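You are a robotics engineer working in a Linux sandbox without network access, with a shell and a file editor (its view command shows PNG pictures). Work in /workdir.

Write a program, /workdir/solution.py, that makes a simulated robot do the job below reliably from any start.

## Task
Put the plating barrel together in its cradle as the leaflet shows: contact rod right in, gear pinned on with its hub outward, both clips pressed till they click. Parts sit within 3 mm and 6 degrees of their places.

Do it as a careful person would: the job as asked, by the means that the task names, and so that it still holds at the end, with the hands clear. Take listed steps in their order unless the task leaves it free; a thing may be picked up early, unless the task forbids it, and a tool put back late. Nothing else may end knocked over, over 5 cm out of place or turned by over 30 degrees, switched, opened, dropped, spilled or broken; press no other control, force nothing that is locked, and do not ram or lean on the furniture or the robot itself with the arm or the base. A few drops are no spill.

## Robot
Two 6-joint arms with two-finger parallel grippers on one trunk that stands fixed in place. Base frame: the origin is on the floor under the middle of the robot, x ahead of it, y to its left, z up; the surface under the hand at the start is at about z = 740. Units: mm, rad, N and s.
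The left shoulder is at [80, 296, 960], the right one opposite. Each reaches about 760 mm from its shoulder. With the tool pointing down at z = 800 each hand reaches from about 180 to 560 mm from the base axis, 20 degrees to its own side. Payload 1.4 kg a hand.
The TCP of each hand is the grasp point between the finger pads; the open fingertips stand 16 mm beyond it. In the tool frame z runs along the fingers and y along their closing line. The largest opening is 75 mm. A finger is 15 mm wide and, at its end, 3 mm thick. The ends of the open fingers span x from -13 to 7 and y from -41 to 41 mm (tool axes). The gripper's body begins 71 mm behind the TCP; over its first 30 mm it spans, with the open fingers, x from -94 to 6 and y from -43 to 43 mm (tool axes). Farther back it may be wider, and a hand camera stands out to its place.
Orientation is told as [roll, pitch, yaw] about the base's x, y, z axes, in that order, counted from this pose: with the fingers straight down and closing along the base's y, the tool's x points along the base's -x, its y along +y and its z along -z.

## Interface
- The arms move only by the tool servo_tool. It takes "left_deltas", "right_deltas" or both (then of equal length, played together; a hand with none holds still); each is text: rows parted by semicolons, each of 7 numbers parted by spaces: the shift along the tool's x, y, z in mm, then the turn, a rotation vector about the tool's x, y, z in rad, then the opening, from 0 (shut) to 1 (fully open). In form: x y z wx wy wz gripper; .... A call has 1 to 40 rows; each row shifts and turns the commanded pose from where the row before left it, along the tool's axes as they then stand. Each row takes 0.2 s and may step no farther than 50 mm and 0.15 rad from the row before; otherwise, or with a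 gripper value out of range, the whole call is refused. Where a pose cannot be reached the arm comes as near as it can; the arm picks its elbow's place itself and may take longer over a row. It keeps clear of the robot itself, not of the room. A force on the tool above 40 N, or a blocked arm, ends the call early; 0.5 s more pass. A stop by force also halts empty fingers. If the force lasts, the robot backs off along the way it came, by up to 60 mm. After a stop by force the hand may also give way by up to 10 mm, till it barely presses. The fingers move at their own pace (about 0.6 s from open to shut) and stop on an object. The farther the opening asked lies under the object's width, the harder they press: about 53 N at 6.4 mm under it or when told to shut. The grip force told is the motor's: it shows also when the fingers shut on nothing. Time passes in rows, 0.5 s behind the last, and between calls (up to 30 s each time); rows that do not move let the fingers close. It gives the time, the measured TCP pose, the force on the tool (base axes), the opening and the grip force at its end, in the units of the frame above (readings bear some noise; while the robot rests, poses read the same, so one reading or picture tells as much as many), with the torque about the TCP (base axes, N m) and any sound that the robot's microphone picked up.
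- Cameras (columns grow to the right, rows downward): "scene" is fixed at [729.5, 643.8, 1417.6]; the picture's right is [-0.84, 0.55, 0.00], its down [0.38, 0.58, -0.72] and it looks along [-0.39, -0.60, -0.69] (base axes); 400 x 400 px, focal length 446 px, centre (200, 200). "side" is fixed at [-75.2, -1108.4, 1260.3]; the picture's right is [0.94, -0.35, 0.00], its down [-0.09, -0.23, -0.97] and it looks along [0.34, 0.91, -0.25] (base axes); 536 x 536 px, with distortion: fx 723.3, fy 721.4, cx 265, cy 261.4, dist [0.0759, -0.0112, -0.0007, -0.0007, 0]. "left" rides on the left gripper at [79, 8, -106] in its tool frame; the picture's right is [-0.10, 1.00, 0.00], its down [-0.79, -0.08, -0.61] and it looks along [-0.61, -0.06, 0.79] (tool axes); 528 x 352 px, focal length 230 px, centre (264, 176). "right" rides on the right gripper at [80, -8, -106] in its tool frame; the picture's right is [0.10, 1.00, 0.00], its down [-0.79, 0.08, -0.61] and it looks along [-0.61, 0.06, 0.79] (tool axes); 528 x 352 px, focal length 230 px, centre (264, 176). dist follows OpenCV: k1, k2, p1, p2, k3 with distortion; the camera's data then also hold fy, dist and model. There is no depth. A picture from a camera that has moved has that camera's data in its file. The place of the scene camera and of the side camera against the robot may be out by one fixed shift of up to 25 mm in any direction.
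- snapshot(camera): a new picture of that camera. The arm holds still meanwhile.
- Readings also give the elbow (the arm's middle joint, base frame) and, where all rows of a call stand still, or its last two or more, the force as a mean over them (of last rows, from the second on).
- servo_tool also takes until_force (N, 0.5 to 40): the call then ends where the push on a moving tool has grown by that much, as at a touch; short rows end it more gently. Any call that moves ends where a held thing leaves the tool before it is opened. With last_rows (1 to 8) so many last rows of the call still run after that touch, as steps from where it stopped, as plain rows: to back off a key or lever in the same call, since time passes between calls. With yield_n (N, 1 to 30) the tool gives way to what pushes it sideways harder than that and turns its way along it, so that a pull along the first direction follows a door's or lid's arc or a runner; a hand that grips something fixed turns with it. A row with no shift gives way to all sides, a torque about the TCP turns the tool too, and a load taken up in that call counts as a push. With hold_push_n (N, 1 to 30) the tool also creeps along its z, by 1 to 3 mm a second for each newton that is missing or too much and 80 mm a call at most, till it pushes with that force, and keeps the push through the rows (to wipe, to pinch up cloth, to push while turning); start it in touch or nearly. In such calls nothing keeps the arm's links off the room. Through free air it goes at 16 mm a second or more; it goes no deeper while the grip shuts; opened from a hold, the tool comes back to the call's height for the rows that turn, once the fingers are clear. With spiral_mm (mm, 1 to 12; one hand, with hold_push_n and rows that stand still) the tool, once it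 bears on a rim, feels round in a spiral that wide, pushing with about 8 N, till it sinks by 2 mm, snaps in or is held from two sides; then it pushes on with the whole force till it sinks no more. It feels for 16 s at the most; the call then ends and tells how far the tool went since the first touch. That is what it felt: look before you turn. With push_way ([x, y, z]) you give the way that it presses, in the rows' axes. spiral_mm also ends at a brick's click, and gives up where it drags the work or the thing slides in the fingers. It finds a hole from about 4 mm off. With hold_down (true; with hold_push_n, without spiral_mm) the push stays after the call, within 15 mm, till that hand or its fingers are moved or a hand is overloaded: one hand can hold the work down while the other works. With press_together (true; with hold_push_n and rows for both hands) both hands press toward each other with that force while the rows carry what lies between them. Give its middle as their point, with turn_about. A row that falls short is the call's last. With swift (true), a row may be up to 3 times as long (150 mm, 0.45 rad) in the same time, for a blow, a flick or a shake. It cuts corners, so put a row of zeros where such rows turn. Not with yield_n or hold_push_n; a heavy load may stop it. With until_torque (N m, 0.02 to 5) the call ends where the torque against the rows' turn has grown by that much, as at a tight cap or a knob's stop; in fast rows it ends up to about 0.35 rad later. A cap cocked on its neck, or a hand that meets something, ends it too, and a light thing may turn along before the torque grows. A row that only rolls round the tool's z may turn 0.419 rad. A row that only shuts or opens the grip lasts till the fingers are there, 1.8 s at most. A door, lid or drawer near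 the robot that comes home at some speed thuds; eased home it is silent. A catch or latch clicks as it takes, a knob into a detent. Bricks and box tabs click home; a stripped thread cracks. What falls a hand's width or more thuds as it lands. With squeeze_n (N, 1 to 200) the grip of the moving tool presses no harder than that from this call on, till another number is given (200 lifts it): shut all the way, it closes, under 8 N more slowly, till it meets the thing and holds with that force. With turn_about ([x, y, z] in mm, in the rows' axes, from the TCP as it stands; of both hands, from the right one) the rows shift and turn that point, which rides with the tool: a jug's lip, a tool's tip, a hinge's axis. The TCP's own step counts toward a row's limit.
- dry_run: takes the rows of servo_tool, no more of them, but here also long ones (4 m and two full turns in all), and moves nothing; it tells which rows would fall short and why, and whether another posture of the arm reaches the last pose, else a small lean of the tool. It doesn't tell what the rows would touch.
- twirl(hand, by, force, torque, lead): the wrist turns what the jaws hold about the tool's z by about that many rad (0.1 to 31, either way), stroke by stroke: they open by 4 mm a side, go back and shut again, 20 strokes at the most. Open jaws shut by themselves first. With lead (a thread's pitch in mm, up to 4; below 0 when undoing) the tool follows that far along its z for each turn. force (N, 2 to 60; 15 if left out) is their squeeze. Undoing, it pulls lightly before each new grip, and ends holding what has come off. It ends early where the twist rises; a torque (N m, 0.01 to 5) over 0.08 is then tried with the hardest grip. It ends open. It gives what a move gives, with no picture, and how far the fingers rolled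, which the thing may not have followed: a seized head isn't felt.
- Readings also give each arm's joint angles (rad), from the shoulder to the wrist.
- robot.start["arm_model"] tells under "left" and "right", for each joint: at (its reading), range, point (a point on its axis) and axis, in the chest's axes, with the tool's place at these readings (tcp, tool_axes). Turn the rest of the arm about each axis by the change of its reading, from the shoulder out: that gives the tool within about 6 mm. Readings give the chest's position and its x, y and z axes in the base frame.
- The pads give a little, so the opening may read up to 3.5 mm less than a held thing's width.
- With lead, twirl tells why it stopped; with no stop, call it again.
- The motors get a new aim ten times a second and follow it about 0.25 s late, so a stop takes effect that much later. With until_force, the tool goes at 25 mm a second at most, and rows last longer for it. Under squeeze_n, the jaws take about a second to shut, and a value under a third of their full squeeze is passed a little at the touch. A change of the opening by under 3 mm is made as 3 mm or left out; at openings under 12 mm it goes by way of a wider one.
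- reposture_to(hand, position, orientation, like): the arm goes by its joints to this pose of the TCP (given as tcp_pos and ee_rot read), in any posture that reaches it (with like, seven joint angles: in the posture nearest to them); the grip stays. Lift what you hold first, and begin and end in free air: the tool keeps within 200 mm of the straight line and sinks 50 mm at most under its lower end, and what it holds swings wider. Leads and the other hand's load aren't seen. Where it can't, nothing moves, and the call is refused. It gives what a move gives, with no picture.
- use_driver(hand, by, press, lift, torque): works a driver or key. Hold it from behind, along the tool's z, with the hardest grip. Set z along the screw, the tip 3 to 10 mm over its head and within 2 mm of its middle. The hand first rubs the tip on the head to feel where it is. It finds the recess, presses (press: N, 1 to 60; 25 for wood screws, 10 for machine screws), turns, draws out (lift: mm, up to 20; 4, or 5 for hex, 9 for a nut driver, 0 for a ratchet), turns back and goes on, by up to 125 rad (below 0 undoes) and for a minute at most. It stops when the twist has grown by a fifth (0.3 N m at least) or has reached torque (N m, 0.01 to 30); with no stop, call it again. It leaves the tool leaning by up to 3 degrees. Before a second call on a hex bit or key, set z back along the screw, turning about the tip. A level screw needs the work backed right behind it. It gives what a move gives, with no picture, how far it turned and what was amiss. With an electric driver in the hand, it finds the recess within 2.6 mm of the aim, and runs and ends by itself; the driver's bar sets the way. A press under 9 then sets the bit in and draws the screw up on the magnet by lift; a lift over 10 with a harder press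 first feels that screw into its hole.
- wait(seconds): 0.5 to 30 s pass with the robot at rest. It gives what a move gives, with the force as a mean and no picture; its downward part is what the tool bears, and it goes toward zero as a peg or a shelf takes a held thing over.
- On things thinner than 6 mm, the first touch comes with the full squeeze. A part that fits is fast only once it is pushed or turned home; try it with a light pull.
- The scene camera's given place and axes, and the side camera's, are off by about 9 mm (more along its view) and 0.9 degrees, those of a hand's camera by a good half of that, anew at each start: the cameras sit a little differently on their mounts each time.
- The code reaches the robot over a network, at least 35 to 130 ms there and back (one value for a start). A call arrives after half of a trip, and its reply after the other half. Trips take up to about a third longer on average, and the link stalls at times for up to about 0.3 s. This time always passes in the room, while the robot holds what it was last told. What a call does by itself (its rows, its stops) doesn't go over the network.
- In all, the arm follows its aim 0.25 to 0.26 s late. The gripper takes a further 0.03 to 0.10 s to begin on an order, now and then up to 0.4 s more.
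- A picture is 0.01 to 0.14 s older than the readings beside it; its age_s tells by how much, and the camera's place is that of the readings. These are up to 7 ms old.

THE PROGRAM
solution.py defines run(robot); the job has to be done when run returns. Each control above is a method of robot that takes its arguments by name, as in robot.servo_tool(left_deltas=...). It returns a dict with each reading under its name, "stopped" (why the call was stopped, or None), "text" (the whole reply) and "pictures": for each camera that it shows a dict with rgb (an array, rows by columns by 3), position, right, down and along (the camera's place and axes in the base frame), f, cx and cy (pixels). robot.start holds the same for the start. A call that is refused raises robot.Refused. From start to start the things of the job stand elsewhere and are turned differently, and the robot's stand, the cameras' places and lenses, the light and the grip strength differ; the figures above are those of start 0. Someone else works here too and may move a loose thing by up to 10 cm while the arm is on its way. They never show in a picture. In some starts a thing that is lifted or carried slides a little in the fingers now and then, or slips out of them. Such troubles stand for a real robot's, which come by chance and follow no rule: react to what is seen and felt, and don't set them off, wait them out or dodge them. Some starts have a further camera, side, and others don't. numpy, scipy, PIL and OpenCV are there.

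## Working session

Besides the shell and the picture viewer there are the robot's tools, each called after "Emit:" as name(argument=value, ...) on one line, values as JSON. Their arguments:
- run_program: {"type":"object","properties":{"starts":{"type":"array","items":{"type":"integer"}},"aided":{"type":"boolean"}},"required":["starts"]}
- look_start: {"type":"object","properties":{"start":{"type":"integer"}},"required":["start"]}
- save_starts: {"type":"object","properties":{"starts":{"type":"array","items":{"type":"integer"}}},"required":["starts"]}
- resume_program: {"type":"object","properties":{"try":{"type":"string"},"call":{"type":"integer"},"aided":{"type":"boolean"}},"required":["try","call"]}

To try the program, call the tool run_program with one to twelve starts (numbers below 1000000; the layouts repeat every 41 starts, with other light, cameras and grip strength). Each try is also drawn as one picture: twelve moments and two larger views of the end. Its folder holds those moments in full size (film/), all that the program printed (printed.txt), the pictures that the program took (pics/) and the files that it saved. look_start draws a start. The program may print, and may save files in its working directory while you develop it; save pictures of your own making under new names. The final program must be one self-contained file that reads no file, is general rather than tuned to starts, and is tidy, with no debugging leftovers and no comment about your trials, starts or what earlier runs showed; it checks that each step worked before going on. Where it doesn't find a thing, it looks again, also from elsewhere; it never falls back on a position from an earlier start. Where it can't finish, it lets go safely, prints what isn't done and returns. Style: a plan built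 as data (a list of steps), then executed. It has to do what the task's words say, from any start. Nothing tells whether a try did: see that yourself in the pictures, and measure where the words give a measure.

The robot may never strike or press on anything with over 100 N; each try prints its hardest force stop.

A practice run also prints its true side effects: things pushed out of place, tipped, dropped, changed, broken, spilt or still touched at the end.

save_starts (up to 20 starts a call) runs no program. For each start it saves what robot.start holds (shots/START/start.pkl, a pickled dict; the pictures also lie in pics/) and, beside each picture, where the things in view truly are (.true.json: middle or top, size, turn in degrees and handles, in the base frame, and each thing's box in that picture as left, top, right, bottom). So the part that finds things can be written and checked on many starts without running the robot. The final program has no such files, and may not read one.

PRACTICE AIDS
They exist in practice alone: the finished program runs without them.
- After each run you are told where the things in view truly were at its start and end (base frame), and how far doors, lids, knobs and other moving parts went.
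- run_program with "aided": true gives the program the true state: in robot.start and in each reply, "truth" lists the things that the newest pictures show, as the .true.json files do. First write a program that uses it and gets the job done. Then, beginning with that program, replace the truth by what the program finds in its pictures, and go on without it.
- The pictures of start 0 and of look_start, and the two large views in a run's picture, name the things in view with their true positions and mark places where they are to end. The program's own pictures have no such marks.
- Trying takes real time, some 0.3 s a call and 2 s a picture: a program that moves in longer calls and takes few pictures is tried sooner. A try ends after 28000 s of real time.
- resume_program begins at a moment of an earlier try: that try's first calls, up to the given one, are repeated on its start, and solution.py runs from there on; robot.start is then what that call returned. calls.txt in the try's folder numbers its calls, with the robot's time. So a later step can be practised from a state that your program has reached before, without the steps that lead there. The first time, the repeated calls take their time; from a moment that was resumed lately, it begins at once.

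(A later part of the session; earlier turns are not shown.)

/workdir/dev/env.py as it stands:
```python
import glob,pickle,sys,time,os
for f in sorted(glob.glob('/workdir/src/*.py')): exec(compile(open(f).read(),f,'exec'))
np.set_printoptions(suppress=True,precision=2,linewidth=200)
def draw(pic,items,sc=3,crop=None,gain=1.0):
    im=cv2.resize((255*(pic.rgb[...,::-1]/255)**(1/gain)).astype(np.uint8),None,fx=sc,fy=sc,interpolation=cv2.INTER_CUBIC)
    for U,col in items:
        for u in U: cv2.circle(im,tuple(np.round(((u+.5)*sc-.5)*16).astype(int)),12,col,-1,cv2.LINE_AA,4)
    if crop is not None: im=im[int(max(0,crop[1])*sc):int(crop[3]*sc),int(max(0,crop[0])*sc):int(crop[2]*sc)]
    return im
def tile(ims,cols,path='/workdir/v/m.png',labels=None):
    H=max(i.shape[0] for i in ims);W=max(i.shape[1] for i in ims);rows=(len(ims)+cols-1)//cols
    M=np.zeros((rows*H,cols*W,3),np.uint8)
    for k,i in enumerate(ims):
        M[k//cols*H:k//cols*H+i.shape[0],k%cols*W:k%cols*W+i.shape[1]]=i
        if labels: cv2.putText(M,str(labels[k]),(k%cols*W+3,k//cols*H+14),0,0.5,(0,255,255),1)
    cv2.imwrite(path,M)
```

```bash
cd /workdir; cat src/j_assemble.py; cat dev/x4.py dev/mk.sh dev/rp.py
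```

```text
# ---------------------------------------------------------------- putting parts in

@dataclass(eq=False)
class Course:
    """The straight way on which a hand brings what it holds, or its fingertips, to a step's seat."""

    arm: Arm
    step: Step
    seat: np.ndarray          # where the held frame ends, in the drum's frame
    tip: np.ndarray           # the point that leads, in the held frame
    drum: np.ndarray          # the drum's pose as this hand last saw it
    askew: float = 0.0
    aside: np.ndarray = 0.0
    told: float = 0.0         # the depth last commanded

    def tool(self, depth):
        along = shift(self.aside - np.multiply.outer(depth, self.step.way))
        return self.drum @ along @ spin(2, self.askew) @ self.seat @ inv(self.arm.held)

    @property
    def point(self):
        return put(self.arm.held, self.tip)

    @property
    def way(self):
        return self.drum[:3, :3] @ self.step.way

    @property
    def reached(self):
        return (put(self.tool(0), self.point) - put(self.arm.tool(), self.point)) @ self.way

    @property
    def push(self):
        return -self.arm.force @ self.way


class Assembler(Handler):
    TRIES = 8
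    FEELERS = np.array([(0, 1), (0, -1), (1, 0), (-1, 0), (1, 1), (-1, -1), (-1, 1), (1, -1), (0, 2), (0, -2), (2, 0), (-2, 0)])

    def __init__(self, robot):
        super().__init__(robot)
        self.done = {}

    def see_drum(self, sight, step):
        """The drum's frame as this picture shows it; for a clip, by the door that it straddles."""
        held = [(arm.thing.kind.shape, arm.tool() @ arm.held) for arm in self.arms.values() if arm.thing]
        held += [(gripper_shape(arm.side, arm.width), arm.tool()) for arm in self.arms.values() if arm is not sight.arm]
        covers = sight.covers(self.in_the_way(["drum"]) + held, 0.8)
        fit = sight.fit(DRUM, self.drum, covers, sure(2, 2, 2, 0.01, 0.01, 0.01), 4)
        drum = sight.camera @ fit.pose if fit.quality > 0.25 and fit.amount > 40 else self.drum
        for under, door in self.done.items():
            if step.clicks and door.kind is DOOR:
                covers = sight.covers(self.in_the_way(["drum", door]) + held, 0.8)
                fit = sight.fit(DOOR.shape, drum @ under.seat, covers, sure(1, 1, 0.7, 0.008, 0.008, 0.012), 0)
                if fit.quality > 0.25:
                    drum = sight.camera @ fit.pose @ inv(under.seat)
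        return drum

    def watch(self, arm, step, drum):
        """Let the other hand see, from two sides, how the held part stands to the drum; corrects the hold by that."""
        kind = arm.thing.kind
        part, known = inv(drum) @ arm.tool() @ arm.held, None
        doubt = turned(sure(2.5, 2.5, 2.5, 0.025, 0.04, 0.025), shift(-self.PADS) @ arm.held)
        target, closing = put(arm.tool() @ arm.held, kind.tip), arm.tool()[:3, 1]
        liking = lambda directions: np.abs(directions @ closing) + 0.4 * np.minimum(directions[:, 2], 0.5)
        for _ in range(2):
            sight = self.look_at(target, (170, 270), liking)
            if sight is None:
                break
            seen = self.see_drum(sight, step)
            tool = seen @ part @ inv(arm.held)
            others = [(shape, seen @ inv(self.drum) @ pose) for shape, pose in self.in_the_way()]
            covers = sight.covers(others + [(gripper_shape(arm.side, arm.width), tool)], 1.5)
            if known is None:
                mark, fit = self.fit_held(sight, arm, inv(sight.camera) @ tool, covers, doubt, (-2.5, 0, 2.5))
            else:
                fit = sight.fit(kind.shape, seen @ part, covers, known, 4, rate=lambda each: sight.rate(kind, each, covers))
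                mark = sight.rate(kind, fit, covers)
            if mark > 0.25:
                part = inv(seen) @ sight.camera @ fit.pose
                known = np.linalg.inv(np.linalg.inv(doubt + fit.information) + np.diag(np.square([0.4] * 3 + [0.003] * 3)))
                avoided = np.c_[step.way, unit(sight.camera[:3, 3] - target)]
                liking = lambda directions: -((directions @ avoided) ** 2).sum(1)
        arm.held = inv(arm.tool()) @ drum @ part
        self.park(self.other(arm))

    def measure(self, course):
        """Bring the hold and the drum's pose up to date with the hand's own camera."""
        sight = self.snap(course.arm)
        if course.arm.thing and not course.step.watched:
            self.see_held(sight)
        course.drum = self.see_drum(sight, course.step)

    def move(self, course, depth, tries=0, free=np.zeros(3)):
        course.told = depth
        if tries:
            self.aim(course.arm, course.tool(depth), course.point, 0.7, tries, free)
        else:
            self.glide(course.arm, course.tool(depth), rest=0)

    def line_up(self, course, short, watched):
        """Measure close before the mouth, and come into line with it."""
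        arm, step = course.arm, course.step
        self.move(course, step.entry + 13, 1)
        self.measure(course)
        if watched:
            self.watch(arm, step, course.drum)
        postures, reach = arm.reach(course.tool(np.linspace(short, step.entry, 3)))
        if reach.min() < 0.02 or self.room(arm, postures, arm.width, but=[arm.thing], alone=True).min() < -4:
            raise Trouble(f"the {step.kind.name} has slid in the fingers")
        if not watched:
            self.move(course, step.entry + 7, 2)
            course.drum = self.see_drum(self.snap(arm), step)
        self.move(course, step.entry + 5, 4)

    def advance(self, course, end):
        """Go on in strides to a depth; false if something holds the hand up before it."""
        mouth = course.step.slot if course.step.askew and not course.askew else course.step.entry
        while course.reached > end:
            stride = 2.5 if course.reached > mouth - 5 else np.clip(course.reached - end, 2.5, 8)
            self.move(course, course.told - stride)
            inside = course.reached < mouth - 3
            if 0.5 * (course.reached - course.told) + 0.25 * course.push > (4.6 if inside else 3.4):
                break
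            self.correct(course.arm, course.tool(course.told), course.point, course.way, 2.0 * inside)
        return course.reached <= end

    def push_home(self, course):
        """Push with the step's force; false if a click was due and did not come."""
        step = course.step
        while course.push < step.force and course.reached - course.told < 5 + 0.65 * step.force:
            if step.clicks and self.clicked or course.told < -12 - step.force:
                break
            self.move(course, course.told - 3.5)
        return self.clicked or not step.clicks

    def feel_in(self, course, end, feelers, home=False):
        """Advance to a depth, and there push the part home; where it is held up, try a little to the side."""
        across = np.array([EX, np.cross(course.step.way, -EX)]) * course.step.play
        stuck, middle, self.clicked = np.inf, course.aside, False
        for feeler in [None, *feelers]:
            if feeler is not None:
                stuck = min(stuck, course.reached)
                if course.step.clicks and stuck < end:
                    self.move(course, 8)
                    self.see_held(self.snap(course.arm))
                course.aside = middle + feeler @ across
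                self.move(course, max(stuck, 0) + 6, 1, course.way)
            if self.advance(course, end) and (not home or self.push_home(course)):
                return True
        return False

    def straighten(self, course):
        """Turn a part that has passed the mouth askew into line with its slot."""
        for course.askew in (course.askew / 2, 0.0):
            self.move(course, course.step.slot + 7, 1)
        course.aside = 0.0
        course.arm.way_out = course.tool(course.step.entry + self.HOVER)

    def in_line(self, course):
        """Whether the hand's camera shows the part on the line of its slot, and not beside it."""
        part = inv(self.see_drum(self.snap(course.arm), course.step)) @ course.arm.tool() @ course.arm.held
        return abs(put(part, course.step.kind.heel[0])[1] - course.seat[1, 3]) < 3.2

    def put_in(self, arm, step, seat, short):
        """Bring the held part to its seat, or as near as its grip allows, and let go."""
        thing, hover = arm.thing, step.entry + self.HOVER
        course = Course(arm, step, seat, step.kind.tip, self.drum, step.askew * np.array([1, -1, 0.6, -0.6, 0]))
        postures, reach = arm.reach(course.tool(hover))
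        roomy = self.room(arm, postures, arm.width, alone=True) > 5
        course.askew = course.askew[np.argmax(np.minimum(reach, 0.3) * roomy + np.abs(course.askew))]
        self.travel(arm, arm.reach(course.tool(hover))[0])
        arm.way_out, entered = course.tool(hover), False
        for attempt in range(3):
            course.aside, feelers = 0.0, self.FEELERS[:4 + 4 * attempt]
            if entered:
                self.move(course, step.slot + 7, 1)
            else:
                self.line_up(course, short, step.watched or attempt > 0)
            if step.askew and not entered:
                entered = self.feel_in(course, step.entry - 6, feelers)
                if not entered:
                    continue
                self.straighten(course)
            if entered:
                self.measure(course)
                self.move(course, step.slot + 5, 3)
            if self.feel_in(course, short + min(4, step.entry / 2), feelers, not short) and (not entered or self.in_line(course)):
                arm.way_out = course.tool(max(short + 32, min(step.entry, 45)))
                self.let_go(arm, 5)
                thing.state, thing.trust = "placed", 1.0
                return
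        raise Trouble(f"the {step.kind.name} would not go in")

    def inspect(self, step, thing):
        """Look at a part that was put in; gives its pose in the drum's frame, or None if it is not seen there."""
        kind = step.kind
        highest = put(self.drum @ step.seat, np.vstack(kind.shape.hulls))[:, 2].max()
        top = np.r_[put(self.drum @ step.seat, kind.heel[0])[:2], highest + 2]
        sight = self.look_at(top, (150, 200), lambda directions: np.abs(directions) @ step.view, [thing])
        if sight is None:
            return None
        drum = self.see_drum(sight, step)
        others = [(DRUM, drum)] + [(other.kind.shape, drum @ inv(self.drum) @ other.pose)
                                   for other in self.done.values() if other is not thing]
        covers, back = sight.covers(others, -0.3), inv(sight.camera) @ drum
        prior = turned(sure(*(0.7 + 3 * np.abs(step.way)), 0.03, 0.03, 0.03), frame(step.seat[:3, :3], np.zeros(3)))
        found = []
        for depth in np.arange(0, min(step.entry + 5, 64), 3.0):
            view = back @ shift(-depth * step.way) @ step.seat
            fit = Fit(kind.shape, sight.picture, covers, view, view, prior, (2, 1.2, 0.7, 0.5))
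            found.append((sight.rate(kind, fit, covers) * (1 if depth else 1.1), inv(back) @ fit.pose))
        mark, pose = max(found, key=lambda each: each[0])
        return pose if mark > 0.2 else None

    def press(self, step, thing, depth):
        """Push a part home with the fingertips."""
        heel, opening = step.kind.heel
        rolls, leans = combos(np.arange(24) * 15 * DEG, np.arange(-42, 73, 6) * DEG)
        facing = frame(np.c_[EX, np.cross(step.way, EX), step.way], put(step.seat, heel))
        seats = facing @ spin(2, rolls) @ spin(1, -leans)
        holds = shift(np.where(leans > 0, 7.0, -6.5) * np.minimum(1, np.abs(leans) / 0.1), 0, 16.2)
        ways = self.drum @ shift(-np.outer([0, depth + 4, depth + self.HOVER], step.way)) @ (seats @ inv(holds))[:, None]
        close = ["drum"] + list(self.done.values())
        merits = [self.fitness(arm, ways, np.full(len(ways), opening), [thing], close) - np.abs(leans - 0.2)
                  for arm in self.arms.values()]
        hand, k = np.unravel_index(np.argmax(merits), (2, len(ways)))
        if merits[hand][k] == -np.inf:
            raise Trouble(f"no hand can press the {step.kind.name}")
        arm = self.arms[HANDS[hand]]
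        course = Course(arm, step, seats[k], np.zeros(3), self.drum)
        self.take(arm)
        arm.opening, arm.held = opening, holds[k]
        arm.way_out = course.tool(depth + self.HOVER)
        self.travel(arm, arm.reach(arm.way_out)[0])
        self.measure(course)
        self.move(course, depth + 6, 3)
        self.advance(course, 3)
        self.push_home(course)
        self.back_out(arm)

    def settle(self, step, thing):
        """See that a part that was put in is home. If it isn't, press it, or else leave it to be taken anew."""
        pressed = 0
        for _ in range(6):
            pose = self.inspect(step, thing)
            if pose is None:
                continue
            thing.pose = self.drum @ pose
            depth = (step.seat - pose)[:3, 3] @ step.way
            tilt = np.linalg.norm(np.cross(untwist(pose @ inv(step.seat))[3:], step.way))
            if depth < (2.8 if pressed else 1.9) and tilt < 0.09:
                return
            if pressed == 3:
                break
            if depth > 1:
                self.press(step, thing, depth)
                pressed += 1
        if pose is None:
            thing.state, thing.trust = "loose", 0.0
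        elif step.way[2]:
            thing.state, thing.trust, thing.lift = "loose", 0.4, max(LIFT, step.entry + 15)
        raise Trouble(f"the {step.kind.name} is not in its place")

    def carry_out(self, step):
        thing = None
        for _ in range(self.TRIES):
            try:
                for arm in self.arms.values():
                    if arm.thing:
                        self.put_away(arm)
                while thing is None or thing.state != "placed":
                    thing = self.locate(step.kind)
                    choice, direct = self.choose(thing, step)
                    self.take_up(thing, choice)
                    if direct:
                        self.put_in(choice.arm, step, choice.goal, step.kind.shorts[choice.grip])
                    else:
                        thing.detours += 1
                        self.set_down(choice.arm, choice.goal)
                if not step.clicks:
                    self.settle(step, thing)
                self.done[step] = thing
                return
            except Trouble as trouble:
                print(f"{step.name}: {trouble}")
                self.recover()
        raise Trouble(f"gave up on the {step.kind.name}")

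    def finish(self):
        """Set down what is still held and take the hands away."""
        for arm in self.arms.values():
            for _ in range(2):
                try:
                    if arm.thing:
                        self.put_away(arm)
                    self.park(arm)
                    break
                except Trouble as trouble:
                    print(trouble)
                    self.recover()


def run(robot):
    assembler = Assembler(robot)
    try:
        assembler.survey()
        for step in PLAN:
            assembler.carry_out(step)
    except Trouble as trouble:
        print(trouble)
    assembler.finish()
    undone = [step.name for step in PLAN if step not in assembler.done]
    print("Not done: " + "; ".join(undone) if undone else "The barrel is put together.")
# development only: traces
_run=run;_T0=_tm.process_time();_KN={BAFFLE:'baffle plate',ROD:'contact rod',GEAR:'drive gear',PIN:'lock pin',DOOR:'barrel door',CLIP:'door clip'}
_F=[];_Fi=Fit.__init__
def _fi(s,shape,pictures,covers,*a):
    _Fi(s,shape,pictures,covers,*a);s.shape,s.covers,s.picture=shape,covers,pictures;_F.append(s);_F[:]=[f for f in _F[-60:] if f.picture is pictures]
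    if shape is not DRUM and len(getattr(pictures,'fits',range(99)))<20: pictures.fits.append(s)
Fit.__init__=_fi
def _log(s,*a):
    with open('trace.txt','a') as f: print('%3d %4.0fs'%(len(s.robot.log),s.robot.t),*a,file=f)
def _over(s,sight,tag,pick):
    L=[f for f in _F if f.picture is sight.picture and pick(f)]
    if L:
        f=L[-1];s.robot.note(tag=tag,pic=sight.n,px=sight.picture.outline(f.shape,f.pose,f.covers)[1].astype(np.float32),q=f.quality,view=f.pose);return f
def _v(x,n=1): return '['+' '.join('%.*f'%(n,a) for a in x)+']'
def _d(A,B): x=untwist(inv(A)@B);return _v(x[:3])+_v(x[3:]/DEG)
_As=Assembler
class Assembler(_As):
    def snap(s,arm):
        g=super().snap(arm);g.n=len(s.robot.log)-1;s.last=g;g.fits=g.picture.fits=[];getattr(s,'watched',[]).append(g);del getattr(s,'watched',[])[:-2]
        s.robot.note(tag='snap',pic=g.n,hand=arm.hand,posture=g.posture,width=g.width,errors=arm.errors,mount=arm.mount,cast=arm.cast,drum=s.drum,held=arm.held if arm.thing else None,
            things=[(KINDS.index(t.kind),t.pose,t.trust,t.state) for t in s.things],fixtures={k:v[1] for k,v in s.fixtures.items()});return g
    def err(s,t):
        T=s.robot.truth
        if t.pose is None or _KN[t.kind] not in T or 'barrel drum' not in T: return ''
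        if not hasattr(s,'off'): s.off=s.drum[:3,3]-(np.array(T['barrel drum'][0]['centre'])+[0,13,-6])
        return min((t.middle-s.off-np.r_[x['centre'],750][:3] for x in T[_KN[t.kind]]),key=np.linalg.norm).round(1)
    def find_leaflet(s): super().find_leaflet();s.qs=_v([g.drum.quality if g.drum else 0 for g in s.sights[2:]],2)
    def survey(s):
        super().survey();_log(s,'survey cpu %.0f'%(_tm.process_time()-_T0),'drum',_v(s.drum[:3,3]),'leaflet',s.fixtures['leaflet'][0] is LEAFLET,_v((inv(s.drum)@s.fixtures['leaflet'][1])[:2,3],0),'q',s.qs,'cast',[_v(a.cast,2) for a in s.arms.values()])
        for t in s.things: _log(s,'  ',t.kind.name,'%.2f'%t.trust,'' if t.pose is None else _v(put(inv(s.drum),t.middle),0),s.err(t))
    def locate(s,kind):
        t=super().locate(kind);_log(s,'locate',kind.name,'%.2f'%t.trust,_v(put(inv(s.drum),t.middle),0),s.err(t));_over(s,t.sight,'locate',lambda f:np.allclose(t.sight.camera@f.pose,t.pose));return t
    def choose(s,t,step):
        c,d=super().choose(t,step);k=t.kind;T=t.pose@k.grips[c.grip]
        _log(s,'choose',c.arm.hand,'direct' if d else 'detour','merit %.1f width %.0f lean %.0f spot'%(c.merit,k.widths[c.grip],np.degrees(np.arcsin(-T[2,0]))),'cpu %.0f'%(_tm.process_time()-_T0));s.cur=t;s.was=t.pose;return c,d
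    def lower(s,arm,tool,point):
        if not arm.thing:
            f=_over(s,s.last,'pregrasp',lambda f:np.allclose(s.last.camera@f.pose,s.cur.pose));_log(s,' pregrasp q %.2f'%(f.quality if f else 0),_d(s.was,s.cur.pose),s.err(s.cur))
        h=super().lower(arm,tool,point);_log(s,' lower %.1f'%h,'miss',_v(s.miss(arm,tool,point)),'F',_v(arm.force,0));return h
    def grip(s,arm,o,**k): super().grip(arm,o,**k);_log(s,' grip %.0f -> %.1f'%(o,arm.width))
    def see_held(s,g):
        a=g.arm;H=a.held;super().see_held(g);f=_over(s,g,'held',lambda f:np.allclose(a.mount@f.pose,a.held));k=a.thing.kind;m=f.quality if f else 0
        _log(s,' held %.2f'%m,'tip',_v(put(a.held,k.tip)-put(H,k.tip)),'turn',_v(untwist(a.held@inv(H))[3:]/DEG),'w %.1f'%a.width);return m
    def see_drum(s,g,step):
        D=super().see_drum(g,step);L=[f for f in _F if f.picture is g.picture and f.shape is DRUM];f=max(L,key=lambda f:f.quality*min(1,f.amount/100)**.5);_over(s,g,'drum',lambda x:x is f)
        e=_over(s,g,'door',lambda f:f.shape is DOOR.shape) if step.clicks else None;p=put(step.seat,step.kind.tip)-step.entry*step.way
        _log(s,' drum %.2f/%.0f'%(f.quality,f.amount),'door %.2f'%e.quality if e else '','mouth',_v(put(D,p)-put(s.drum,p)),_v(untwist(inv(s.drum)@D)[3:]/DEG));s.D=D;return D
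    def move(s,c,depth,tries=0,*a):
        n=len(s.robot.log);super().move(c,depth,tries,*a);m=s.miss(c.arm,c.tool(depth),c.point)
        t='%.0f:%.1f%s%s'%(depth,c.reached,_v(np.delete(-m,np.abs(c.way).argmax())),'F%.0f'%c.push)+('*' if s.robot.log[-1][2].get('heard') else '')
        if hasattr(s,'rows'): s.rows.append(t)
        else: _log(s,'  move',t,'x%d'%(len(s.robot.log)-n),'aside',_v(np.zeros(3)+c.aside),'trim',_v(c.arm.trim[:3]))
    def _rows(s,name,f,*a):
        s.rows=[];r=None
        try: r=f(*a);return r
        finally:
            rows=s.rows;del s.rows;_log(s,' '+name,r,' '.join(rows if len(rows)<14 else rows[:8]+['..']+rows[-4:]))
    def advance(s,*a): return s._rows('advance',super().advance,*a)
    def push_home(s,*a): return s._rows('push',super().push_home,*a)
    def in_line(s,c):
        r=super().in_line(c);_log(s,' in line',r,_v(put(inv(s.D)@c.arm.tool()@c.arm.held,c.step.kind.heel[0])));return r
    def put_away(s,a): _log(s,'put away');super().put_away(a)
    def inspect(s,step,t):
        d=super().inspect(step,t);g=s.last;back=inv(g.camera)@s.D;L=[f for f in _F if f.picture is g.picture and f.shape is step.kind.shape]
        if L:
            f=max(L,key=lambda f:f.quality*min(1,.4+g.paint(step.kind,f.pose,f.covers)[0]));_over(s,g,'inspect',lambda x:x is f);P=inv(back)@f.pose
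            tr=[(np.round(np.array(x['centre'])+getattr(s,'off',0)-s.drum[:3,3],1).tolist(),x['yaw'],x.get('tilt')) for x in s.robot.truth.get(_KN[step.kind],[]) if len(x['centre'])==3]
            _log(s,'inspect',d is not None,'q %.2f'%f.quality,_v(P[:3,3]-step.seat[:3,3]),_v(untwist(P@inv(step.seat))[3:]/DEG),tr)
        return d
    def watch(s,a,step,drum):
        H=a.held;s.watched=[];super().watch(a,step,drum);k=step.kind;q=[]
        for g in s.watched:
            L=[f for f in g.fits if f.shape is k.shape];f=max(L,key=lambda f:f.quality*min(1,f.amount/100)**.5);q.append('%.2f/%.0f'%(f.quality,f.amount)+_v(unit(g.camera[:3,3]-put(a.tool()@H,k.tip))))
            s.robot.note(tag='watch',pic=g.n,px=g.picture.outline(f.shape,f.pose,f.covers)[1].astype(np.float32),q=f.quality,view=f.pose)
        _log(s,' watch',*q,'tip',_v(put(a.tool()@a.held,k.tip)-put(a.tool()@H,k.tip)),'turn',_v(untwist(a.tool()@a.held@inv(a.tool()@H))[3:]/DEG))
    def press(s,*a): _log(s,'press');super().press(*a)
    def recover(s):
        if 'where it was' in repr(__import__('sys').exc_info()[1]): _log(s,[('%.2f/%.0f'%(f.quality,f.amount),_d(s.was,s.last.camera@f.pose)) for f in s.last.fits[:5]])
        _log(s,'TROUBLE',repr(__import__('sys').exc_info()[1]));super().recover()
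    def carry_out(s,step):
        k=PLAN.index(step)
        if k>=STOP: raise Trouble('stop')
        if step in s.done: return
        _log(s,'STEP',k,step.name)
        with open('state%d.pkl'%k,'wb') as f: _P(f).dump(({a:b for a,b in s.__dict__.items() if a not in('robot','last','watched','rows')},s.robot.truth))
        super().carry_out(step)
_ID=[*KINDS,*PLAN,DRUM,JIG,LEAFLET,BAFFLE.holder,ROD.holder]
class _P(_pk.Pickler):
    def persistent_id(s,o):
        if isinstance(o,Sight): return 'none'
        if type(o) is Arm: return ('arm',o.hand,{k:v for k,v in o.__dict__.items()})
        if type(o) is Thing: return ('thing',id(o),dict(o.__dict__))
        for i,x in enumerate(_ID):
            if o is x: return i
        if type(o) is Shape: return ('shape',dict(o.__dict__))
class _U(_pk.Unpickler):
    seen={}
    def persistent_load(s,p):
        if p=='none': return None
        if isinstance(p,int): return _ID[p]
        if p[0]=='shape': o=Shape(1);o.__dict__.update(p[1]);return o
        if p[:2] not in s.seen:
            o=s.seen[p[:2]]=Arm(p[1],s.start) if p[0]=='arm' else Thing(None);o.__dict__.update(p[2])
        return s.seen[p[:2]]
def _resume(s):
    u=_U(open(RESUME,'rb'));u.start=s.robot._first;d,s.robot.truth=u.load();s.__dict__.update(d);s.sights=[]
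    for a in s.arms.values(): a.read(s.robot.start)
STOP=99;RESUME=None
def run(robot):
    R=Rec(robot)
    if RESUME:
        R._first=_pk.load(open(RESUME.rsplit('/',1)[0]+'/log.pkl','rb'))['start'];R.start={**R._first,**{k:v for k,v in robot.start.items() if k!='pictures'}};Assembler.survey=_resume
    try: _run(R)
    finally: R.save();print('t %.0f cpu %.0f MB %d'%(R.t,_tm.process_time()-_T0,__import__('resource').getrusage(0).ru_maxrss//1024))
#!/bin/bash
# usage: mk.sh extra.py  -> dev build of solution.py
cd /workdir; cat src/*.py dev/rec.py "$@" > solution.py; python -m py_compile solution.py
# replay: rebuilds the assembler's state at a logged picture
exec(open('/workdir/dev/env.py').read())
_L={}
def load(d):
    if d not in _L: _L[d]=pickle.load(open((d if '/' in d else '/workdir/runs/'+d)+'/log.pkl','rb'))
    return _L[d]
class Dummy:
    def __init__(s,start): s.start=start
def state(d,i):
    L=load(d);snaps={n['pic']:n for n in L['notes'] if n.get('tag')=='snap'};i=max(k for k in snaps if k<=i);n=snaps[i]
    A=Assembler(Dummy(L['start']));A.drum=n['drum'];A.fixtures.pop('unknown')
    for h in HANDS:
        m=[x for k,x in snaps.items() if x['hand']==h];m=([x for x in m if x['pic']>=i] or m[-1:])[0] if h!=n['hand'] else n
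        a=A.arms[h];a.errors,a.mount,a.cast=m['errors'],m['mount'],m['cast'];a.read([r for _,_,r in L['log'][:i+1] if 'left_ee_rot' in r][-1]);a.told=a.posture;a.opening=a.width
    for t,(k,p,tr,st) in zip(A.things,n['things']): t.pose,t.trust,t.state=p,tr,st
    sh={'drum':DRUM,'jig':JIG,'leaflet':LEAFLET,'baffle holder':BAFFLE.holder,'contact rod holder':ROD.holder}
    for k,v in n['fixtures'].items():
        if k in sh: A.fixtures[k]=(sh[k],v)
    a=A.arms[n['hand']]
    if n['held'] is not None: a.held=n['held'];a.thing=[t for t in A.things if t.state=='held'][0]
    for st,t in zip(PLAN,A.things):
        if t.state=='placed': A.done[st]=t
    return A,Sight(a,L['log'][i][2]['pictures'][n['hand']])
def v(x,n=1): return '['+' '.join('%.*f'%(n,a) for a in x)+']'
def dd(A,B): x=untwist(inv(A)@B);return v(x[:3])+v(x[3:]/DEG)
def outl(g,shape,pose,covers=()): return g.picture.outline(shape,inv(g.camera)@pose,covers)[1]
def around(U,size,ratio=.8):
    c=(U.min(0)+U.max(0))/2;x0=int(np.clip(c[0]-size/2,0,528-size));h=min(352,int(size*ratio));y0=int(np.clip(c[1]-h/2,0,352-h));return (x0,y0,x0+size,y0+h)
```

```bash
cd /workdir; ls; ls runs | tail -20; cat dev/rec.py dev/env.py dev/ov.py dev/find.py; cat dev/fake2.py dev/layouts.py
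```

```text
__pycache__
d5
d6
dev
pics
runs
shots
solution.py
src
start0
tab.py
v
009_start35
009_start8
009_start9
010_start35
010_start8
010_start9
011_start8
011_start9
012_start2
012_start35
012_start8
013_start2
013_start35
013_start8
014_start14
014_start2
014_start26
014_start35
014_start8
014_start9
# development only: records every call
import pickle as _pk,time as _tm
np.set_printoptions(suppress=True,precision=2,linewidth=200)
class Rec:
    def __init__(s,robot):
        s._r=robot;s.start=robot.start;s.Refused=robot.Refused;s.log=[];s.notes=[];s.t=0;s.truth={};s._t(robot.start)
    def _t(s,r):
        names={t['name'] for t in r.get('truth') or []}
        for n in names:
            L=[t for t in r['truth'] if t['name']==n]
            if len(L)>=len(s.truth.get(n,[])): s.truth[n]=L
    def __getattr__(s,name):
        def call(**kw):
            r=getattr(s._r,name)(**kw);s.t=r.get('t',s.t);s._t(r)
            k=dict(r)
            if name!='snapshot': k.pop('pictures',None)
            s.log.append((name,kw,k));return r
        return call
    def note(s,**kw): s.notes.append(dict(n=len(s.log),**kw))
    def save(s): _pk.dump(dict(start=s.start,log=s.log,notes=s.notes),open('log.pkl','wb'))
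import glob,pickle,sys,time,os
for f in sorted(glob.glob('/workdir/src/*.py')): exec(compile(open(f).read(),f,'exec'))
np.set_printoptions(suppress=True,precision=2,linewidth=200)
def draw(pic,items,sc=3,crop=None,gain=1.0):
    im=cv2.resize((255*(pic.rgb[...,::-1]/255)**(1/gain)).astype(np.uint8),None,fx=sc,fy=sc,interpolation=cv2.INTER_CUBIC)
    for U,col in items:
        for u in U: cv2.circle(im,tuple(np.round(((u+.5)*sc-.5)*16).astype(int)),12,col,-1,cv2.LINE_AA,4)
    if crop is not None: im=im[int(max(0,crop[1])*sc):int(crop[3]*sc),int(max(0,crop[0])*sc):int(crop[2]*sc)]
    return im
def tile(ims,cols,path='/workdir/v/m.png',labels=None):
    H=max(i.shape[0] for i in ims);W=max(i.shape[1] for i in ims);rows=(len(ims)+cols-1)//cols
    M=np.zeros((rows*H,cols*W,3),np.uint8)
    for k,i in enumerate(ims):
        M[k//cols*H:k//cols*H+i.shape[0],k%cols*W:k%cols*W+i.shape[1]]=i
        if labels: cv2.putText(M,str(labels[k]),(k%cols*W+3,k//cols*H+14),0,0.5,(0,255,255),1)
    cv2.imwrite(path,M)
# usage: ov.py rundir  idx [idx...]   (log indexes of pictures, or tag:NAME[:from[:count]])
import sys;exec(open('/workdir/dev/env.py').read())
def load(d):
    d=d if '/' in d else '/workdir/runs/'+d
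    return pickle.load(open(d+'/log.pkl','rb'))
COL=dict(locate=(0,255,0),pregrasp=(0,255,0),held=(0,255,0),drum=(255,0,255),door=(255,255,0),watch=(0,255,0),inspect=(0,255,0))
if __name__=='__main__':
    L=load(sys.argv[1]);snaps={n['pic']:n for n in L['notes'] if n.get('tag')=='snap'};ids=[];sc=None;size=None;raw=False;cols=None
    for a in sys.argv[2:]:
        if a.startswith('tag:'):
            p=a.split(':');x=sorted({n['pic'] for n in L['notes'] if n.get('tag')==p[1]});f=int(p[2]) if len(p)>2 else 0;ids+=[i for i in x if i>=f][:int(p[3]) if len(p)>3 else 99]
        elif a.startswith('w'): size=int(a[1:])
        elif a.startswith('c'): cols=int(a[1:])
        elif a=='raw': raw=True
        else: ids.append(max(i for i in snaps if i<=int(a)))
    ims=[];lab=[];cols=cols or (2 if len(ids)<=4 else 3)
    for i in ids:
        pic=Picture(L['log'][i][2]['pictures'][snaps[i]['hand']]);N=[n for n in L['notes'] if n.get('pic')==i and 'px' in n]
        items=[] if raw else [(n['px'],COL.get(n['tag'],(0,255,0))) for n in N];crop=None;W=528
        if size and N:
            main=[n for n in N if n['tag']!='drum'] or N;c=(main[-1]['px'].min(0)+main[-1]['px'].max(0))/2 if len(main[-1]['px']) else np.array([264,176]);W=size
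            x0=int(np.clip(c[0]-size/2,0,528-size));h=min(352,int(size*.8));y0=int(np.clip(c[1]-h/2,0,352-h));crop=(x0,y0,x0+size,y0+h)
        ims.append(draw(pic,items,1500/cols/W,crop,1.3));lab.append('%d %s '%(i,snaps[i]['hand'])+' '.join('%s %.2f'%(n['tag'],n['q']) for n in N))
    tile(ims,cols,labels=lab)
exec(open('/workdir/dev/rp.py').read())
d=sys.argv[1];L=load(d);K=eval(sys.argv[2]);ims=[];lab=[]
ids=[n['pic'] for n in L['notes'] if n.get('tag')=='snap' and int(sys.argv[3])<=n['pic']<=int(sys.argv[4])]
nm={ROD:'contact rod',PIN:'lock pin',GEAR:'drive gear',DOOR:'barrel door',CLIP:'door clip',BAFFLE:'baffle plate'}[K]
for i in ids[:12]:
    A,g=state(d,i);t=[t for t in A.things if t.kind is K][0];cov=g.covers(A.in_the_way([t]),2)
    P=g.leads(K,cov);res=[g.recognise(K,K.rests[0],p,cov) for p in P]
    print(i,g.arm.hand,'%.2f'%t.trust,None if t.pose is None else v(put(inv(A.drum),t.middle),0),[(len(p),'%.2f'%m,v(put(inv(A.drum)@q,K.middle),0) if q is not None else '') for p,(m,q) in zip(P,res)])
    ims.append(draw(g.picture,[(p[::3],(255,0,255)) for p in P]+[(outl(g,K.shape,q),(0,255,0)) for m,q in res if q is not None],.95));lab.append(i)
tile(ims,3,labels=lab)
# offline stand-in with parts (no contact), to catch logic errors: python dev/fake2.py layout
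exec(open('/workdir/dev/fake.py').read().split("if __name__")[0])
exec(open('/workdir/dev/t16.py').read().split("if __name__")[0].split('layout\n',1)[1])
COL={BAFFLE:(70,120,220),ROD:(200,150,40),GEAR:(235,180,50),PIN:(50,140,70),DOOR:(225,222,195),CLIP:(215,55,50)}
class Fake2(Fake):
    def setup(s):
        s.th.setdefault('baffle plate',[dict(name='baffle plate',centre=s.D+[-120,130],yaw=-90)]);s.th.setdefault('contact rod',[dict(name='contact rod',centre=s.D+[100,173.5],yaw=90)])
        s.parts=[[NAMES[n],truepose(n,t),None] for n in NAMES for t in s.th.get(n,[])]
    def extra(s):
        o=[]
        for k,pose,_ in s.parts:
            for i,h in enumerate(k.shape.hulls): o.append((h,pose,(60,60,65) if k is ROD and i==2 else(180,180,180) if k is PIN and i else(215,55,50) if k is DOOR and i>2 else COL[k]))
            if k is GEAR: o.append((corners((-6.4,6.4),(-6.4,6.4),(18,18.05)),pose,(90,70,20)))
        return o
    def moved(s,a,opening):
        T=a.tool();mine=[p for p in s.parts if p[2] is not None and p[2][0] is a]
        if mine and opening>0: mine[0][2]=None;mine=[]
        if not mine and opening==0 and a.width>0:
            for p in s.parts:
                far,turn=gap(p[1]@p[0].grips,T);k=(far+100*turn).argmin()
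                if far[k]<5: p[2]=(a,inv(T)@p[1],p[0].widths[k]-1);mine=[p];break
        if mine: mine[0][1]=T@mine[0][2][1];a.width=mine[0][2][2]
        else: a.width=opening
if __name__=='__main__':
    exec(open('/workdir/dev/rec.py').read());exec(open('/workdir/dev/x4.py').read());os.makedirs('/tmp/f',exist_ok=True);os.chdir('/tmp/f');F=Fake2(int(sys.argv[1]));run(F);print(F.t,F.calls,F.pics)
import json,glob,numpy as np
def layout(s):
    th={}
    for f in glob.glob(f'/workdir/shots/{s}/pics/*.true.json'):
        for t in json.load(open(f))['things']:
            th.setdefault(t['name'],{})[tuple(t['centre'])]=t
    th={k:list(v.values()) for k,v in th.items()};D=None
    for n,o in(('barrel drum',(0,13)),('baffle plate',(120,-130)),('contact rod',(-100,-173))):
        if n in th: D=np.array(th[n][0]['centre'][:2])+o;break
    return D,th
if __name__=='__main__':
  for s in range(40):
    D,th=layout(s)
    if D is None: print(s,list(th));continue
    o=f'{s:2d} D {D[0]:.0f},{D[1]:4.0f} '
    for n in('barrel door','drive gear','lock pin','door clip'):
        for t in th.get(n,[]):
            c=np.array(t['centre'][:2])-D;o+=f"|{n.split()[1][0]} {c[0]:4.0f},{c[1]:4.0f},{t['yaw']:4.0f}"
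    ex=[n for n in th if n not in('barrel door','drive gear','lock pin','door clip','barrel drum','baffle plate','contact rod')]
    for n in ex:
        t=th[n][0];c=np.array(t['centre'][:2])-D;o+=f"|{n[:4]} {c[0]:4.0f},{c[1]:4.0f},{t['yaw']:4.0f}"
    print(o)
```

```bash
cd /workdir; cut -c1-230 runs/014_start26/trace.txt | head -150
```

```text
 38  116s survey cpu 23 drum [483.2 54.4 808.0] leaflet True [161 55] q [0.74 0.74 0.72 0.69 0.61 0.69 0.66 0.58 0.60 0.70 0.52 0.61 0.71 0.73] cast ['[0.04 0.13]', '[0.09 0.15]']
 38  116s    baffle 0.56 [-120 129 -22] [-2.  -2.4  0.6]
 38  116s    contact rod 0.37 [99 170 -53] [-3.2 -2.9 -0.1]
 38  116s    gear 0.70 [-103 -138 -59] [ 2.7 -3.8 -0. ]
 38  116s    pin 0.45 [92 -116 -62] [ 2.4 -2.6  0.4]
 38  116s    door 0.47 [-76 207 -56] [-4.9 -3.3 -0.5]
 38  116s    clip 0.56 [30 -216 -53] [2.3 1.4 0.4]
 38  116s    clip 0.49 [-73 -297 -53] [ 4.5 -0.6  0.1]
 38  116s STEP 0 baffle into its slot
 41  128s locate baffle 0.84 [-122 129 -23] [-4.  -2.9  0.5]
 41  128s choose left direct merit 2.2 width 4 lean 24 spot cpu 29
 43  139s  pregrasp q 0.54 [-1.1 -1.0 -0.0][0.1 0.1 0.4] [-2.9 -1.9  0.4]
 50  147s  lower 0.5 miss [0.9 -0.3 -0.5] F [0 1 2]
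 51  148s  grip 0 -> 3.0
 55  156s   move 102:100.7[-1.1 1.5]F0 x2 aside [0.0 0.0 0.0] trim [0.8 -1.3 1.8]
 56  156s  drum 0.70/206  mouth [-0.0 -1.7 0.8] [-0.3 -0.1 -0.2]
 58  161s  drum 0.59/216  mouth [-0.5 1.5 -0.1] [0.1 0.0 0.2]
 60  176s  drum 0.57/221  mouth [0.6 -1.0 -0.2] [0.1 0.2 -0.1]
 62  194s  watch 0.72/99[-0.5 -0.8 0.4] 0.74/95[-1.0 0.2 0.0] tip [0.1 -0.2 0.0] turn [-0.2 -0.2 -0.2]
 67  199s   move 94:93.7[-0.3 -0.1]F1 x5 aside [0.0 0.0 0.0] trim [0.8 -2.4 -0.8]
 72  204s  advance True 91:90.0[-1.0 0.2]F1 89:87.9[0.5 0.4]F2 86:85.2[0.5 0.2]F1 84:83.4[0.7 -0.1]F1 81:79.9[0.9 0.2]F1
 74  208s   move 82:80.4[0.8 0.9]F-6 x2 aside [0.0 0.0 0.0] trim [1.3 -2.2 0.7]
 76  211s   move 82:81.3[-0.3 0.5]F-8 x2 aside [0.0 0.0 0.0] trim [1.1 -2.2 1.6]
 77  211s  drum 0.58/264  mouth [0.0 -0.4 2.2] [0.5 -0.3 2.5]
 80  215s   move 80:80.2[-0.6 0.2]F-5 x3 aside [0.0 0.0 0.0] trim [1.9 -0.1 0.8]
 82  217s  advance False 78:80.1[-0.6 0.2]F-2 75:79.6[-0.5 0.8]F6
 84  220s   move 86:82.5[0.2 -0.2]F-3 x2 aside [0.0 2.4 0.0] trim [2.4 2.5 0.9]
 88  224s  advance False 83:82.0[0.0 -0.1]F1 81:81.2[0.2 -0.0]F3 78:80.8[-0.0 0.1]F4 76:79.9[0.2 0.9]F7
 90  226s   move 86:82.7[-1.3 3.2]F-0 x2 aside [0.0 -2.4 0.0] trim [2.4 3.4 1.1]
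 94  230s  advance False 83:82.2[-1.5 3.4]F2 81:81.4[-1.4 3.1]F-3 78:80.5[-1.5 2.9]F2 76:80.0[-1.6 3.2]F11
 96  233s   move 86:85.5[1.5 -0.8]F-3 x2 aside [2.4 0.0 0.0] trim [7.0 0.2 1.2]
102  239s  advance False 83:85.3[1.5 -0.6]F1 81:79.4[0.4 1.9]F2 78:77.9[1.2 1.7]F3 76:76.4[0.7 1.4]F6 73:75.2[0.2 1.3]F6 71:74.5[0.1 1.5]F9
104  241s   move 81:78.6[2.3 -0.5]F1 x2 aside [-2.4 0.0 0.0] trim [2.0 -1.5 1.2]
108  245s  advance False 78:76.9[2.2 -0.9]F2 76:76.1[2.3 -0.5]F4 73:75.5[2.4 -0.2]F-1 71:74.9[2.1 -0.3]F7
110  248s   move 82:83.2[0.1 0.4]F2 x2 aside [0.0 0.0 0.0] trim [-1.4 -0.5 -0.8]
111  248s  drum 0.55/258  mouth [0.7 0.3 -0.7] [0.0 -0.0 0.8]
115  252s   move 80:79.1[-0.5 0.0]F-2 x4 aside [0.0 0.0 0.0] trim [-0.3 -2.7 -2.6]
128  266s  advance True 78:77.3[-0.6 -0.6]F2 75:75.1[-0.7 -0.5]F1 72:71.5[-0.1 0.0]F1 70:70.6[-0.2 -0.7]F2 68:68.1[-0.4 -1.2]F1 60:60.0[-0.4 -0.8]F1 52:50.2[-1.1 -0.7]F1 44:43.6[-0.9 -0.6]F3 36:35.9[-1.4 -0.7]F2 28:26.9[-1.5 -0.3]
130  268s  push True 0:0.5[-1.5 -0.6]F3 -3:-0.9[-1.7 -1.3]F11
131  268s  drum 0.57/299  mouth [0.4 -0.5 -1.2] [0.0 0.5 0.5]
131  268s  in line True [-0.9 -0.3 43.5]
133  270s  grip 10 -> 10.0
137  284s  drum 0.66/197  mouth [-0.9 1.5 0.7] [0.2 -0.0 0.8]
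137  284s inspect True q 0.44 [-0.1 -0.0 -0.8] [-0.5 -0.3 -0.0] [([0.0, 0.0, 4.0], -96.0, 90)]
137  284s STEP 1 contact rod right in
140  297s locate contact rod 0.49 [100 170 -54] [-2.9 -2.6 -0.8]
140  297s choose left direct merit 1.4 width 18 lean 24 spot cpu 45
142  302s [('0.19/174', '[-1.6 0.2 -0.1][-0.1 0.3 1.0]'), ('0.36/148', '[-1.8 -10.9 0.3][0.1 0.2 -0.7]'), ('0.32/152', '[-1.9 -6.1 -0.0][0.0 0.2 -1.1]'), ('0.22/154', '[-1.6 -2.5 -0.1][0.0 0.3 0.6]'), ('0.25/154', '[-6.3 -2.4 0.0]
142  302s TROUBLE Trouble('the contact rod is not where it was')
147  310s locate contact rod 0.48 [102 171 -56] [-0.8 -1.  -2.5]
147  310s choose left direct merit 1.0 width 6 lean 24 spot cpu 50
149  315s  pregrasp q 0.65 [-1.0 0.1 1.1][0.5 -0.2 0.1] [-1.6 -1.  -1.9]
156  324s  lower 0.0 miss [0.7 -0.4 -0.0] F [-2 1 3]
157  325s  grip 0 -> 4.4
161  332s   move 149:149.1[-1.0 0.7]F1 x2 aside [0.0 0.0 0.0] trim [1.3 0.0 -0.2]
162  332s  drum 0.00/0  mouth [0.0 0.0 0.0] [0.0 0.0 0.0]
165  343s  drum 0.54/152  mouth [0.5 -1.4 0.3] [0.2 -0.1 0.1]
167  348s  drum 0.70/234  mouth [-0.2 -1.2 -0.3] [-0.2 0.2 0.3]
168  355s  watch 0.81/49[-1.0 -0.0 0.1] 0.53/50[-0.3 -0.2 0.9] tip [2.4 3.1 1.3] turn [-0.0 -0.1 0.4]
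171  358s   move 141:140.6[0.2 0.3]F0 x3 aside [0.0 0.0 0.0] trim [2.5 0.8 1.0]
187  376s  advance True 138:138.8[0.3 0.4]F0 136:135.9[-0.8 -0.8]F0 134:133.5[-0.1 -0.6]F-0 131:131.4[1.0 -0.0]F0 128:128.0[0.4 0.8]F1 120:120.2[0.2 0.1]F0 112:112.4[0.2 0.0]F-0 104:105.3[0.5 0.2]F0 .. 64:67.0[-0.3 0.5]F2 56:59.6[
189  378s  grip 12 -> 11.6
192  386s  drum 0.61/191  mouth [-0.4 0.6 -0.8] [0.3 -0.0 0.9]
192  386s inspect True q 0.45 [-0.7 57.1 -0.9] [-2.1 -2.1 -0.1] [([-1.0, 101.0, -1.0], -123.0, 87)]
192  386s press
194  393s  drum 0.71/35  mouth [0.0 0.0 0.0] [0.0 0.0 0.0]
198  398s   move 63:62.9[-0.8 0.3]F1 x4 aside [0.0 0.0 0.0] trim [1.3 -0.9 1.3]
206  406s  advance True 55:55.1[-2.6 -0.8]F3 47:48.0[-1.6 -1.1]F5 39:39.2[-0.9 -0.7]F5 31:31.8[-1.2 -1.0]F3 23:23.4[-1.4 -1.3]F2 15:14.9[-1.0 -1.2]F3 7:7.0[-1.6 -1.0]F3 3:2.9[-0.4 -1.6]F2
210  410s  push True -0:-0.4[-0.5 -1.3]F2 -4:-3.2[-0.1 -1.8]F4 -7:-4.6[0.4 -1.7]F7 -11:-5.8[0.5 -1.8]F11
213  417s  drum 0.65/75  mouth [0.1 -2.0 -0.4] [0.3 -0.1 -0.1]
213  417s inspect True q 0.42 [0.1 0.9 -0.5] [-0.2 -0.7 -0.8] [([0.0, 43.0, 0.0], -7.0, 90)]
215  420s  drum 0.65/98  mouth [0.4 -2.0 -0.9] [0.1 0.0 -0.1]
215  420s inspect True q 0.49 [0.1 -0.4 0.5] [2.6 -0.5 1.5] [([0.0, 43.0, 0.0], -7.0, 90)]
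215  420s STEP 2 gear onto the shaft, hub outward
218  435s locate gear 0.75 [-106 -137 -59] [-0.2 -2.9 -0. ]
218  435s choose right direct merit 1.5 width 26 lean 42 spot cpu 61
220  441s  pregrasp q 0.79 [2.3 -2.3 0.2][0.1 -0.4 -0.4] [ 2.9 -2.8  0.1]
227  449s  lower 0.4 miss [0.9 -0.7 -0.4] F [-2 -1 2]
228  450s  grip 0 -> 24.4
233  465s   move 47:46.5[-1.9 0.4]F1 x2 aside [0.0 0.0 0.0] trim [1.1 0.1 -0.9]
234  465s  held 0.66 tip [1.0 0.0 0.4] turn [0.0 0.4 -0.4] w 24.4
234  465s  drum 0.53/97  mouth [0.6 -0.2 -0.7] [-0.1 -0.2 -0.0]
236  468s   move 41:41.1[-0.5 -0.2]F1 x2 aside [0.0 0.0 0.0] trim [1.5 -0.1 -1.4]
237  468s  drum 0.56/94  mouth [-0.0 -0.1 -0.5] [-0.0 -0.1 0.0]
240  471s   move 39:38.8[0.0 -0.5]F-0 x3 aside [0.0 0.0 0.0] trim [2.7 -0.7 -0.3]
248  480s  advance True 36:36.3[-0.3 -0.2]F0 34:33.8[1.1 0.4]F1 32:30.7[-0.0 0.3]F1 29:28.8[0.2 0.5]F1 21:21.5[-0.6 0.3]F1 13:12.7[-1.1 0.0]F1 5:5.4[-1.2 0.1]F1 2:2.9[-1.4 0.3]F1
251  482s  push True -1:-0.3[-1.1 0.1]F1 -4:-2.6[-0.0 0.2]F6 -8:-3.6[0.0 0.1]F12
253  486s  grip 31 -> 31.2
256  490s  drum 0.67/111  mouth [1.1 1.9 0.1] [-0.4 0.1 0.1]
256  490s inspect True q 0.46 [-0.2 -0.4 0.0] [0.4 0.0 -0.6] [([1.0, -93.0, 0.0], -38.0, 90)]
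256  490s STEP 3 pin through the shaft
258  494s locate pin 0.55 [91 -112 -61] [2.1 1.2 0.6]
258  494s choose right detour merit 1.9 width 13 lean 30 spot cpu 69
260  508s  pregrasp q 0.50 [0.3 0.9 1.5][0.1 0.2 -0.0] [2.4 2.9 0.3]
266  514s  lower -0.1 miss [0.1 -0.4 0.1] F [-7 -4 1]
267  516s  grip 0 -> 11.4
271  528s  held 0.72 tip [0.4 0.3 -2.3] turn [0.1 0.5 0.2] w 11.4
278  536s  lower 0.8 miss [0.3 -1.0 -0.8] F [-1 -1 2]
280  538s  grip 22 -> 22.4
283  544s locate pin 0.42 [-97 -212 -61] [ 2.9 -2.   0.6]
283  544s choose right direct merit 1.5 width 13 lean 36 spot cpu 78
286  561s  pregrasp q 0.55 [0.2 -1.0 -2.1][0.2 -0.0 0.0] [ 1.2 -0.5  0.4]
292  568s  lower 0.4 miss [0.8 -0.6 -0.4] F [-3 -1 2]
293  569s  grip 0 -> 11.2
298  585s   move 35:35.5[-0.8 -0.2]F2 x2 aside [0.0 0.0 0.0] trim [1.0 0.4 0.0]
299  585s  held 0.61 tip [-1.0 -0.0 -1.1] turn [0.1 -1.5 0.3] w 11.2
299  585s  drum 0.61/201  mouth [1.0 -0.1 0.7] [-0.1 0.4 -0.2]
300  587s   move 29:28.8[-0.3 -0.3]F1 x1 aside [0.0 0.0 0.0] trim [1.0 0.4 0.0]
301  587s  drum 0.61/199  mouth [1.4 -0.8 0.7] [-0.2 0.5 -0.1]
303  589s   move 27:26.9[0.4 0.4]F1 x2 aside [0.0 0.0 0.0] trim [0.9 0.3 0.5]
310  596s  advance True 25:25.6[0.1 1.0]F1 22:23.9[0.2 0.4]F1 20:21.0[-0.6 -0.5]F2 17:18.5[-0.3 -0.5]F1 15:16.1[-0.0 -0.5]F2 7:8.0[-0.0 -0.4]F1 3:4.0[0.1 -0.4]F1
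313  599s  push True -1:1.0[0.5 -0.0]F2 -4:-1.0[-0.1 1.1]F2 -8:-1.4[-0.4 2.3]F5
315  602s  grip 18 -> 18.2
318  610s  drum 0.64/242  mouth [0.9 1.7 -0.6] [-0.1 -0.0 0.1]
318  610s inspect True q 0.56 [-0.1 -0.2 0.2] [0.1 0.1 -0.0] [([1.0, -110.0, 5.0], -166.0, 0)]
318  610s STEP 4 door onto the collar
321  622s locate door 0.62 [-74 207 -55] [-3.7 -3.4  0.5]
321  622s choose left direct merit 1.6 width 12 lean 12 spot cpu 82
323  630s  pregrasp q 0.53 [0.9 0.6 -0.1][-0.5 0.3 -0.0] [-4.4 -2.5  0.4]
330  638s  lower 1.2 miss [0.3 -0.6 -1.2] F [1 0 1]
331  639s  grip 0 -> 11.2
335  649s   move 19:22.8[2.6 -1.2]F-3 x2 aside [0.0 0.0 0.0] trim [1.8 -2.0 1.7]
336  649s  held 0.47 tip [0.5 0.2 0.5] turn [-1.1 0.4 -0.3] w 11.2
336  649s  drum 0.77/47  mouth [1.2 -2.3 0.1] [0.1 0.0 -0.2]
339  653s   move 13:12.7[2.0 -1.3]F0 x3 aside [0.0 0.0 0.0] trim [1.9 -2.8 1.3]
340  653s  drum 0.75/46  mouth [2.6 -1.9 1.8] [0.1 -0.2 -0.1]
341  654s   move 11:10.7[0.0 -0.1]F-2 x1 aside [0.0 0.0 0.0] trim [1.9 -2.8 1.3]
346  660s  advance False 8:7.5[-1.0 0.1]F1 6:6.5[0.2 -0.2]F1 4:3.1[-1.4 -0.1]F-1 1:4.6[1.3 -1.2]F-1 -2:4.3[1.8 -1.3]F6
348  662s   move 10:11.0[-0.7 -0.2]F-0 x2 aside [0.0 1.5 0.0] trim [0.9 -0.2 1.3]
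353  667s  advance True 8:9.0[-2.5 1.0]F0 5:9.8[0.5 -0.7]F-2 3:4.1[-1.3 0.2]F-0 0:4.4[2.3 -2.0]F-2 -2:-0.6[-0.8 0.3]F2
355  669s  push True -6:-1.6[-0.8 0.7]F1 -9:-2.2[-1.3 0.2]F10
357  672s  grip 18 -> 18.0
357  672s TROUBLE Trouble('the left arm cannot reach there')
360  676s locate door 0.48 [-0 -3 60] [-0.  -2.6  0.6]
360  676s choose left direct merit 1.4 width 30 lean 19 spot cpu 85
362  683s  pregrasp q 0.43 [0.4 3.7 -1.9][-0.6 0.7 -0.1] [ 0.4  1.1 -1.3]
369  691s  lower 1.4 miss [-0.4 0.4 -1.4] F [-1 0 1]
370  692s  grip 0 -> 31.2
374  698s   move 19:20.1[-0.3 -0.8]F-2 x2 aside [0.0 0.0 0.0] trim [2.2 -1.3 1.4]
375  698s  held 0.34 tip [-0.2 0.7 -0.2] turn [-0.4 0.2 -0.3] w 31.2
375  698s  drum 0.58/178  mouth [0.2 -1.2 0.0] [-0.1 0.1 -0.4]
378  702s   move 13:9.6[-1.5 1.1]F-2 x3 aside [0.0 0.0 0.0] trim [2.8 -1.5 -1.1]
379  702s  drum 0.62/168  mouth [0.4 -1.9 0.8] [0.0 -0.0 -0.5]
384  708s   move 11:11.6[1.1 -0.5]F-2 x5 aside [0.0 0.0 0.0] trim [2.7 -1.7 0.3]
389  713s  advance True 8:8.5[-1.2 0.3]F-0 6:7.6[-0.6 0.1]F-2 4:5.3[0.1 0.4]F-0 1:3.0[0.3 -0.2]F1 -2:0.2[0.4 0.2]F-0
390  714s  push True -5:-1.9[0.5 1.1]F5
392  716s  grip 38 -> 38.0
395  720s  drum 0.56/55  mouth [0.0 -2.1 0.1] [0.2 0.1 -0.5]
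395  720s inspect True q 0.36 [0.4 0.6 -0.6] [-0.3 0.9 -0.7] [([0.0, 0.0, 59.0], 89.0, 0)]
395  720s STEP 5 clip at the gear's end
```

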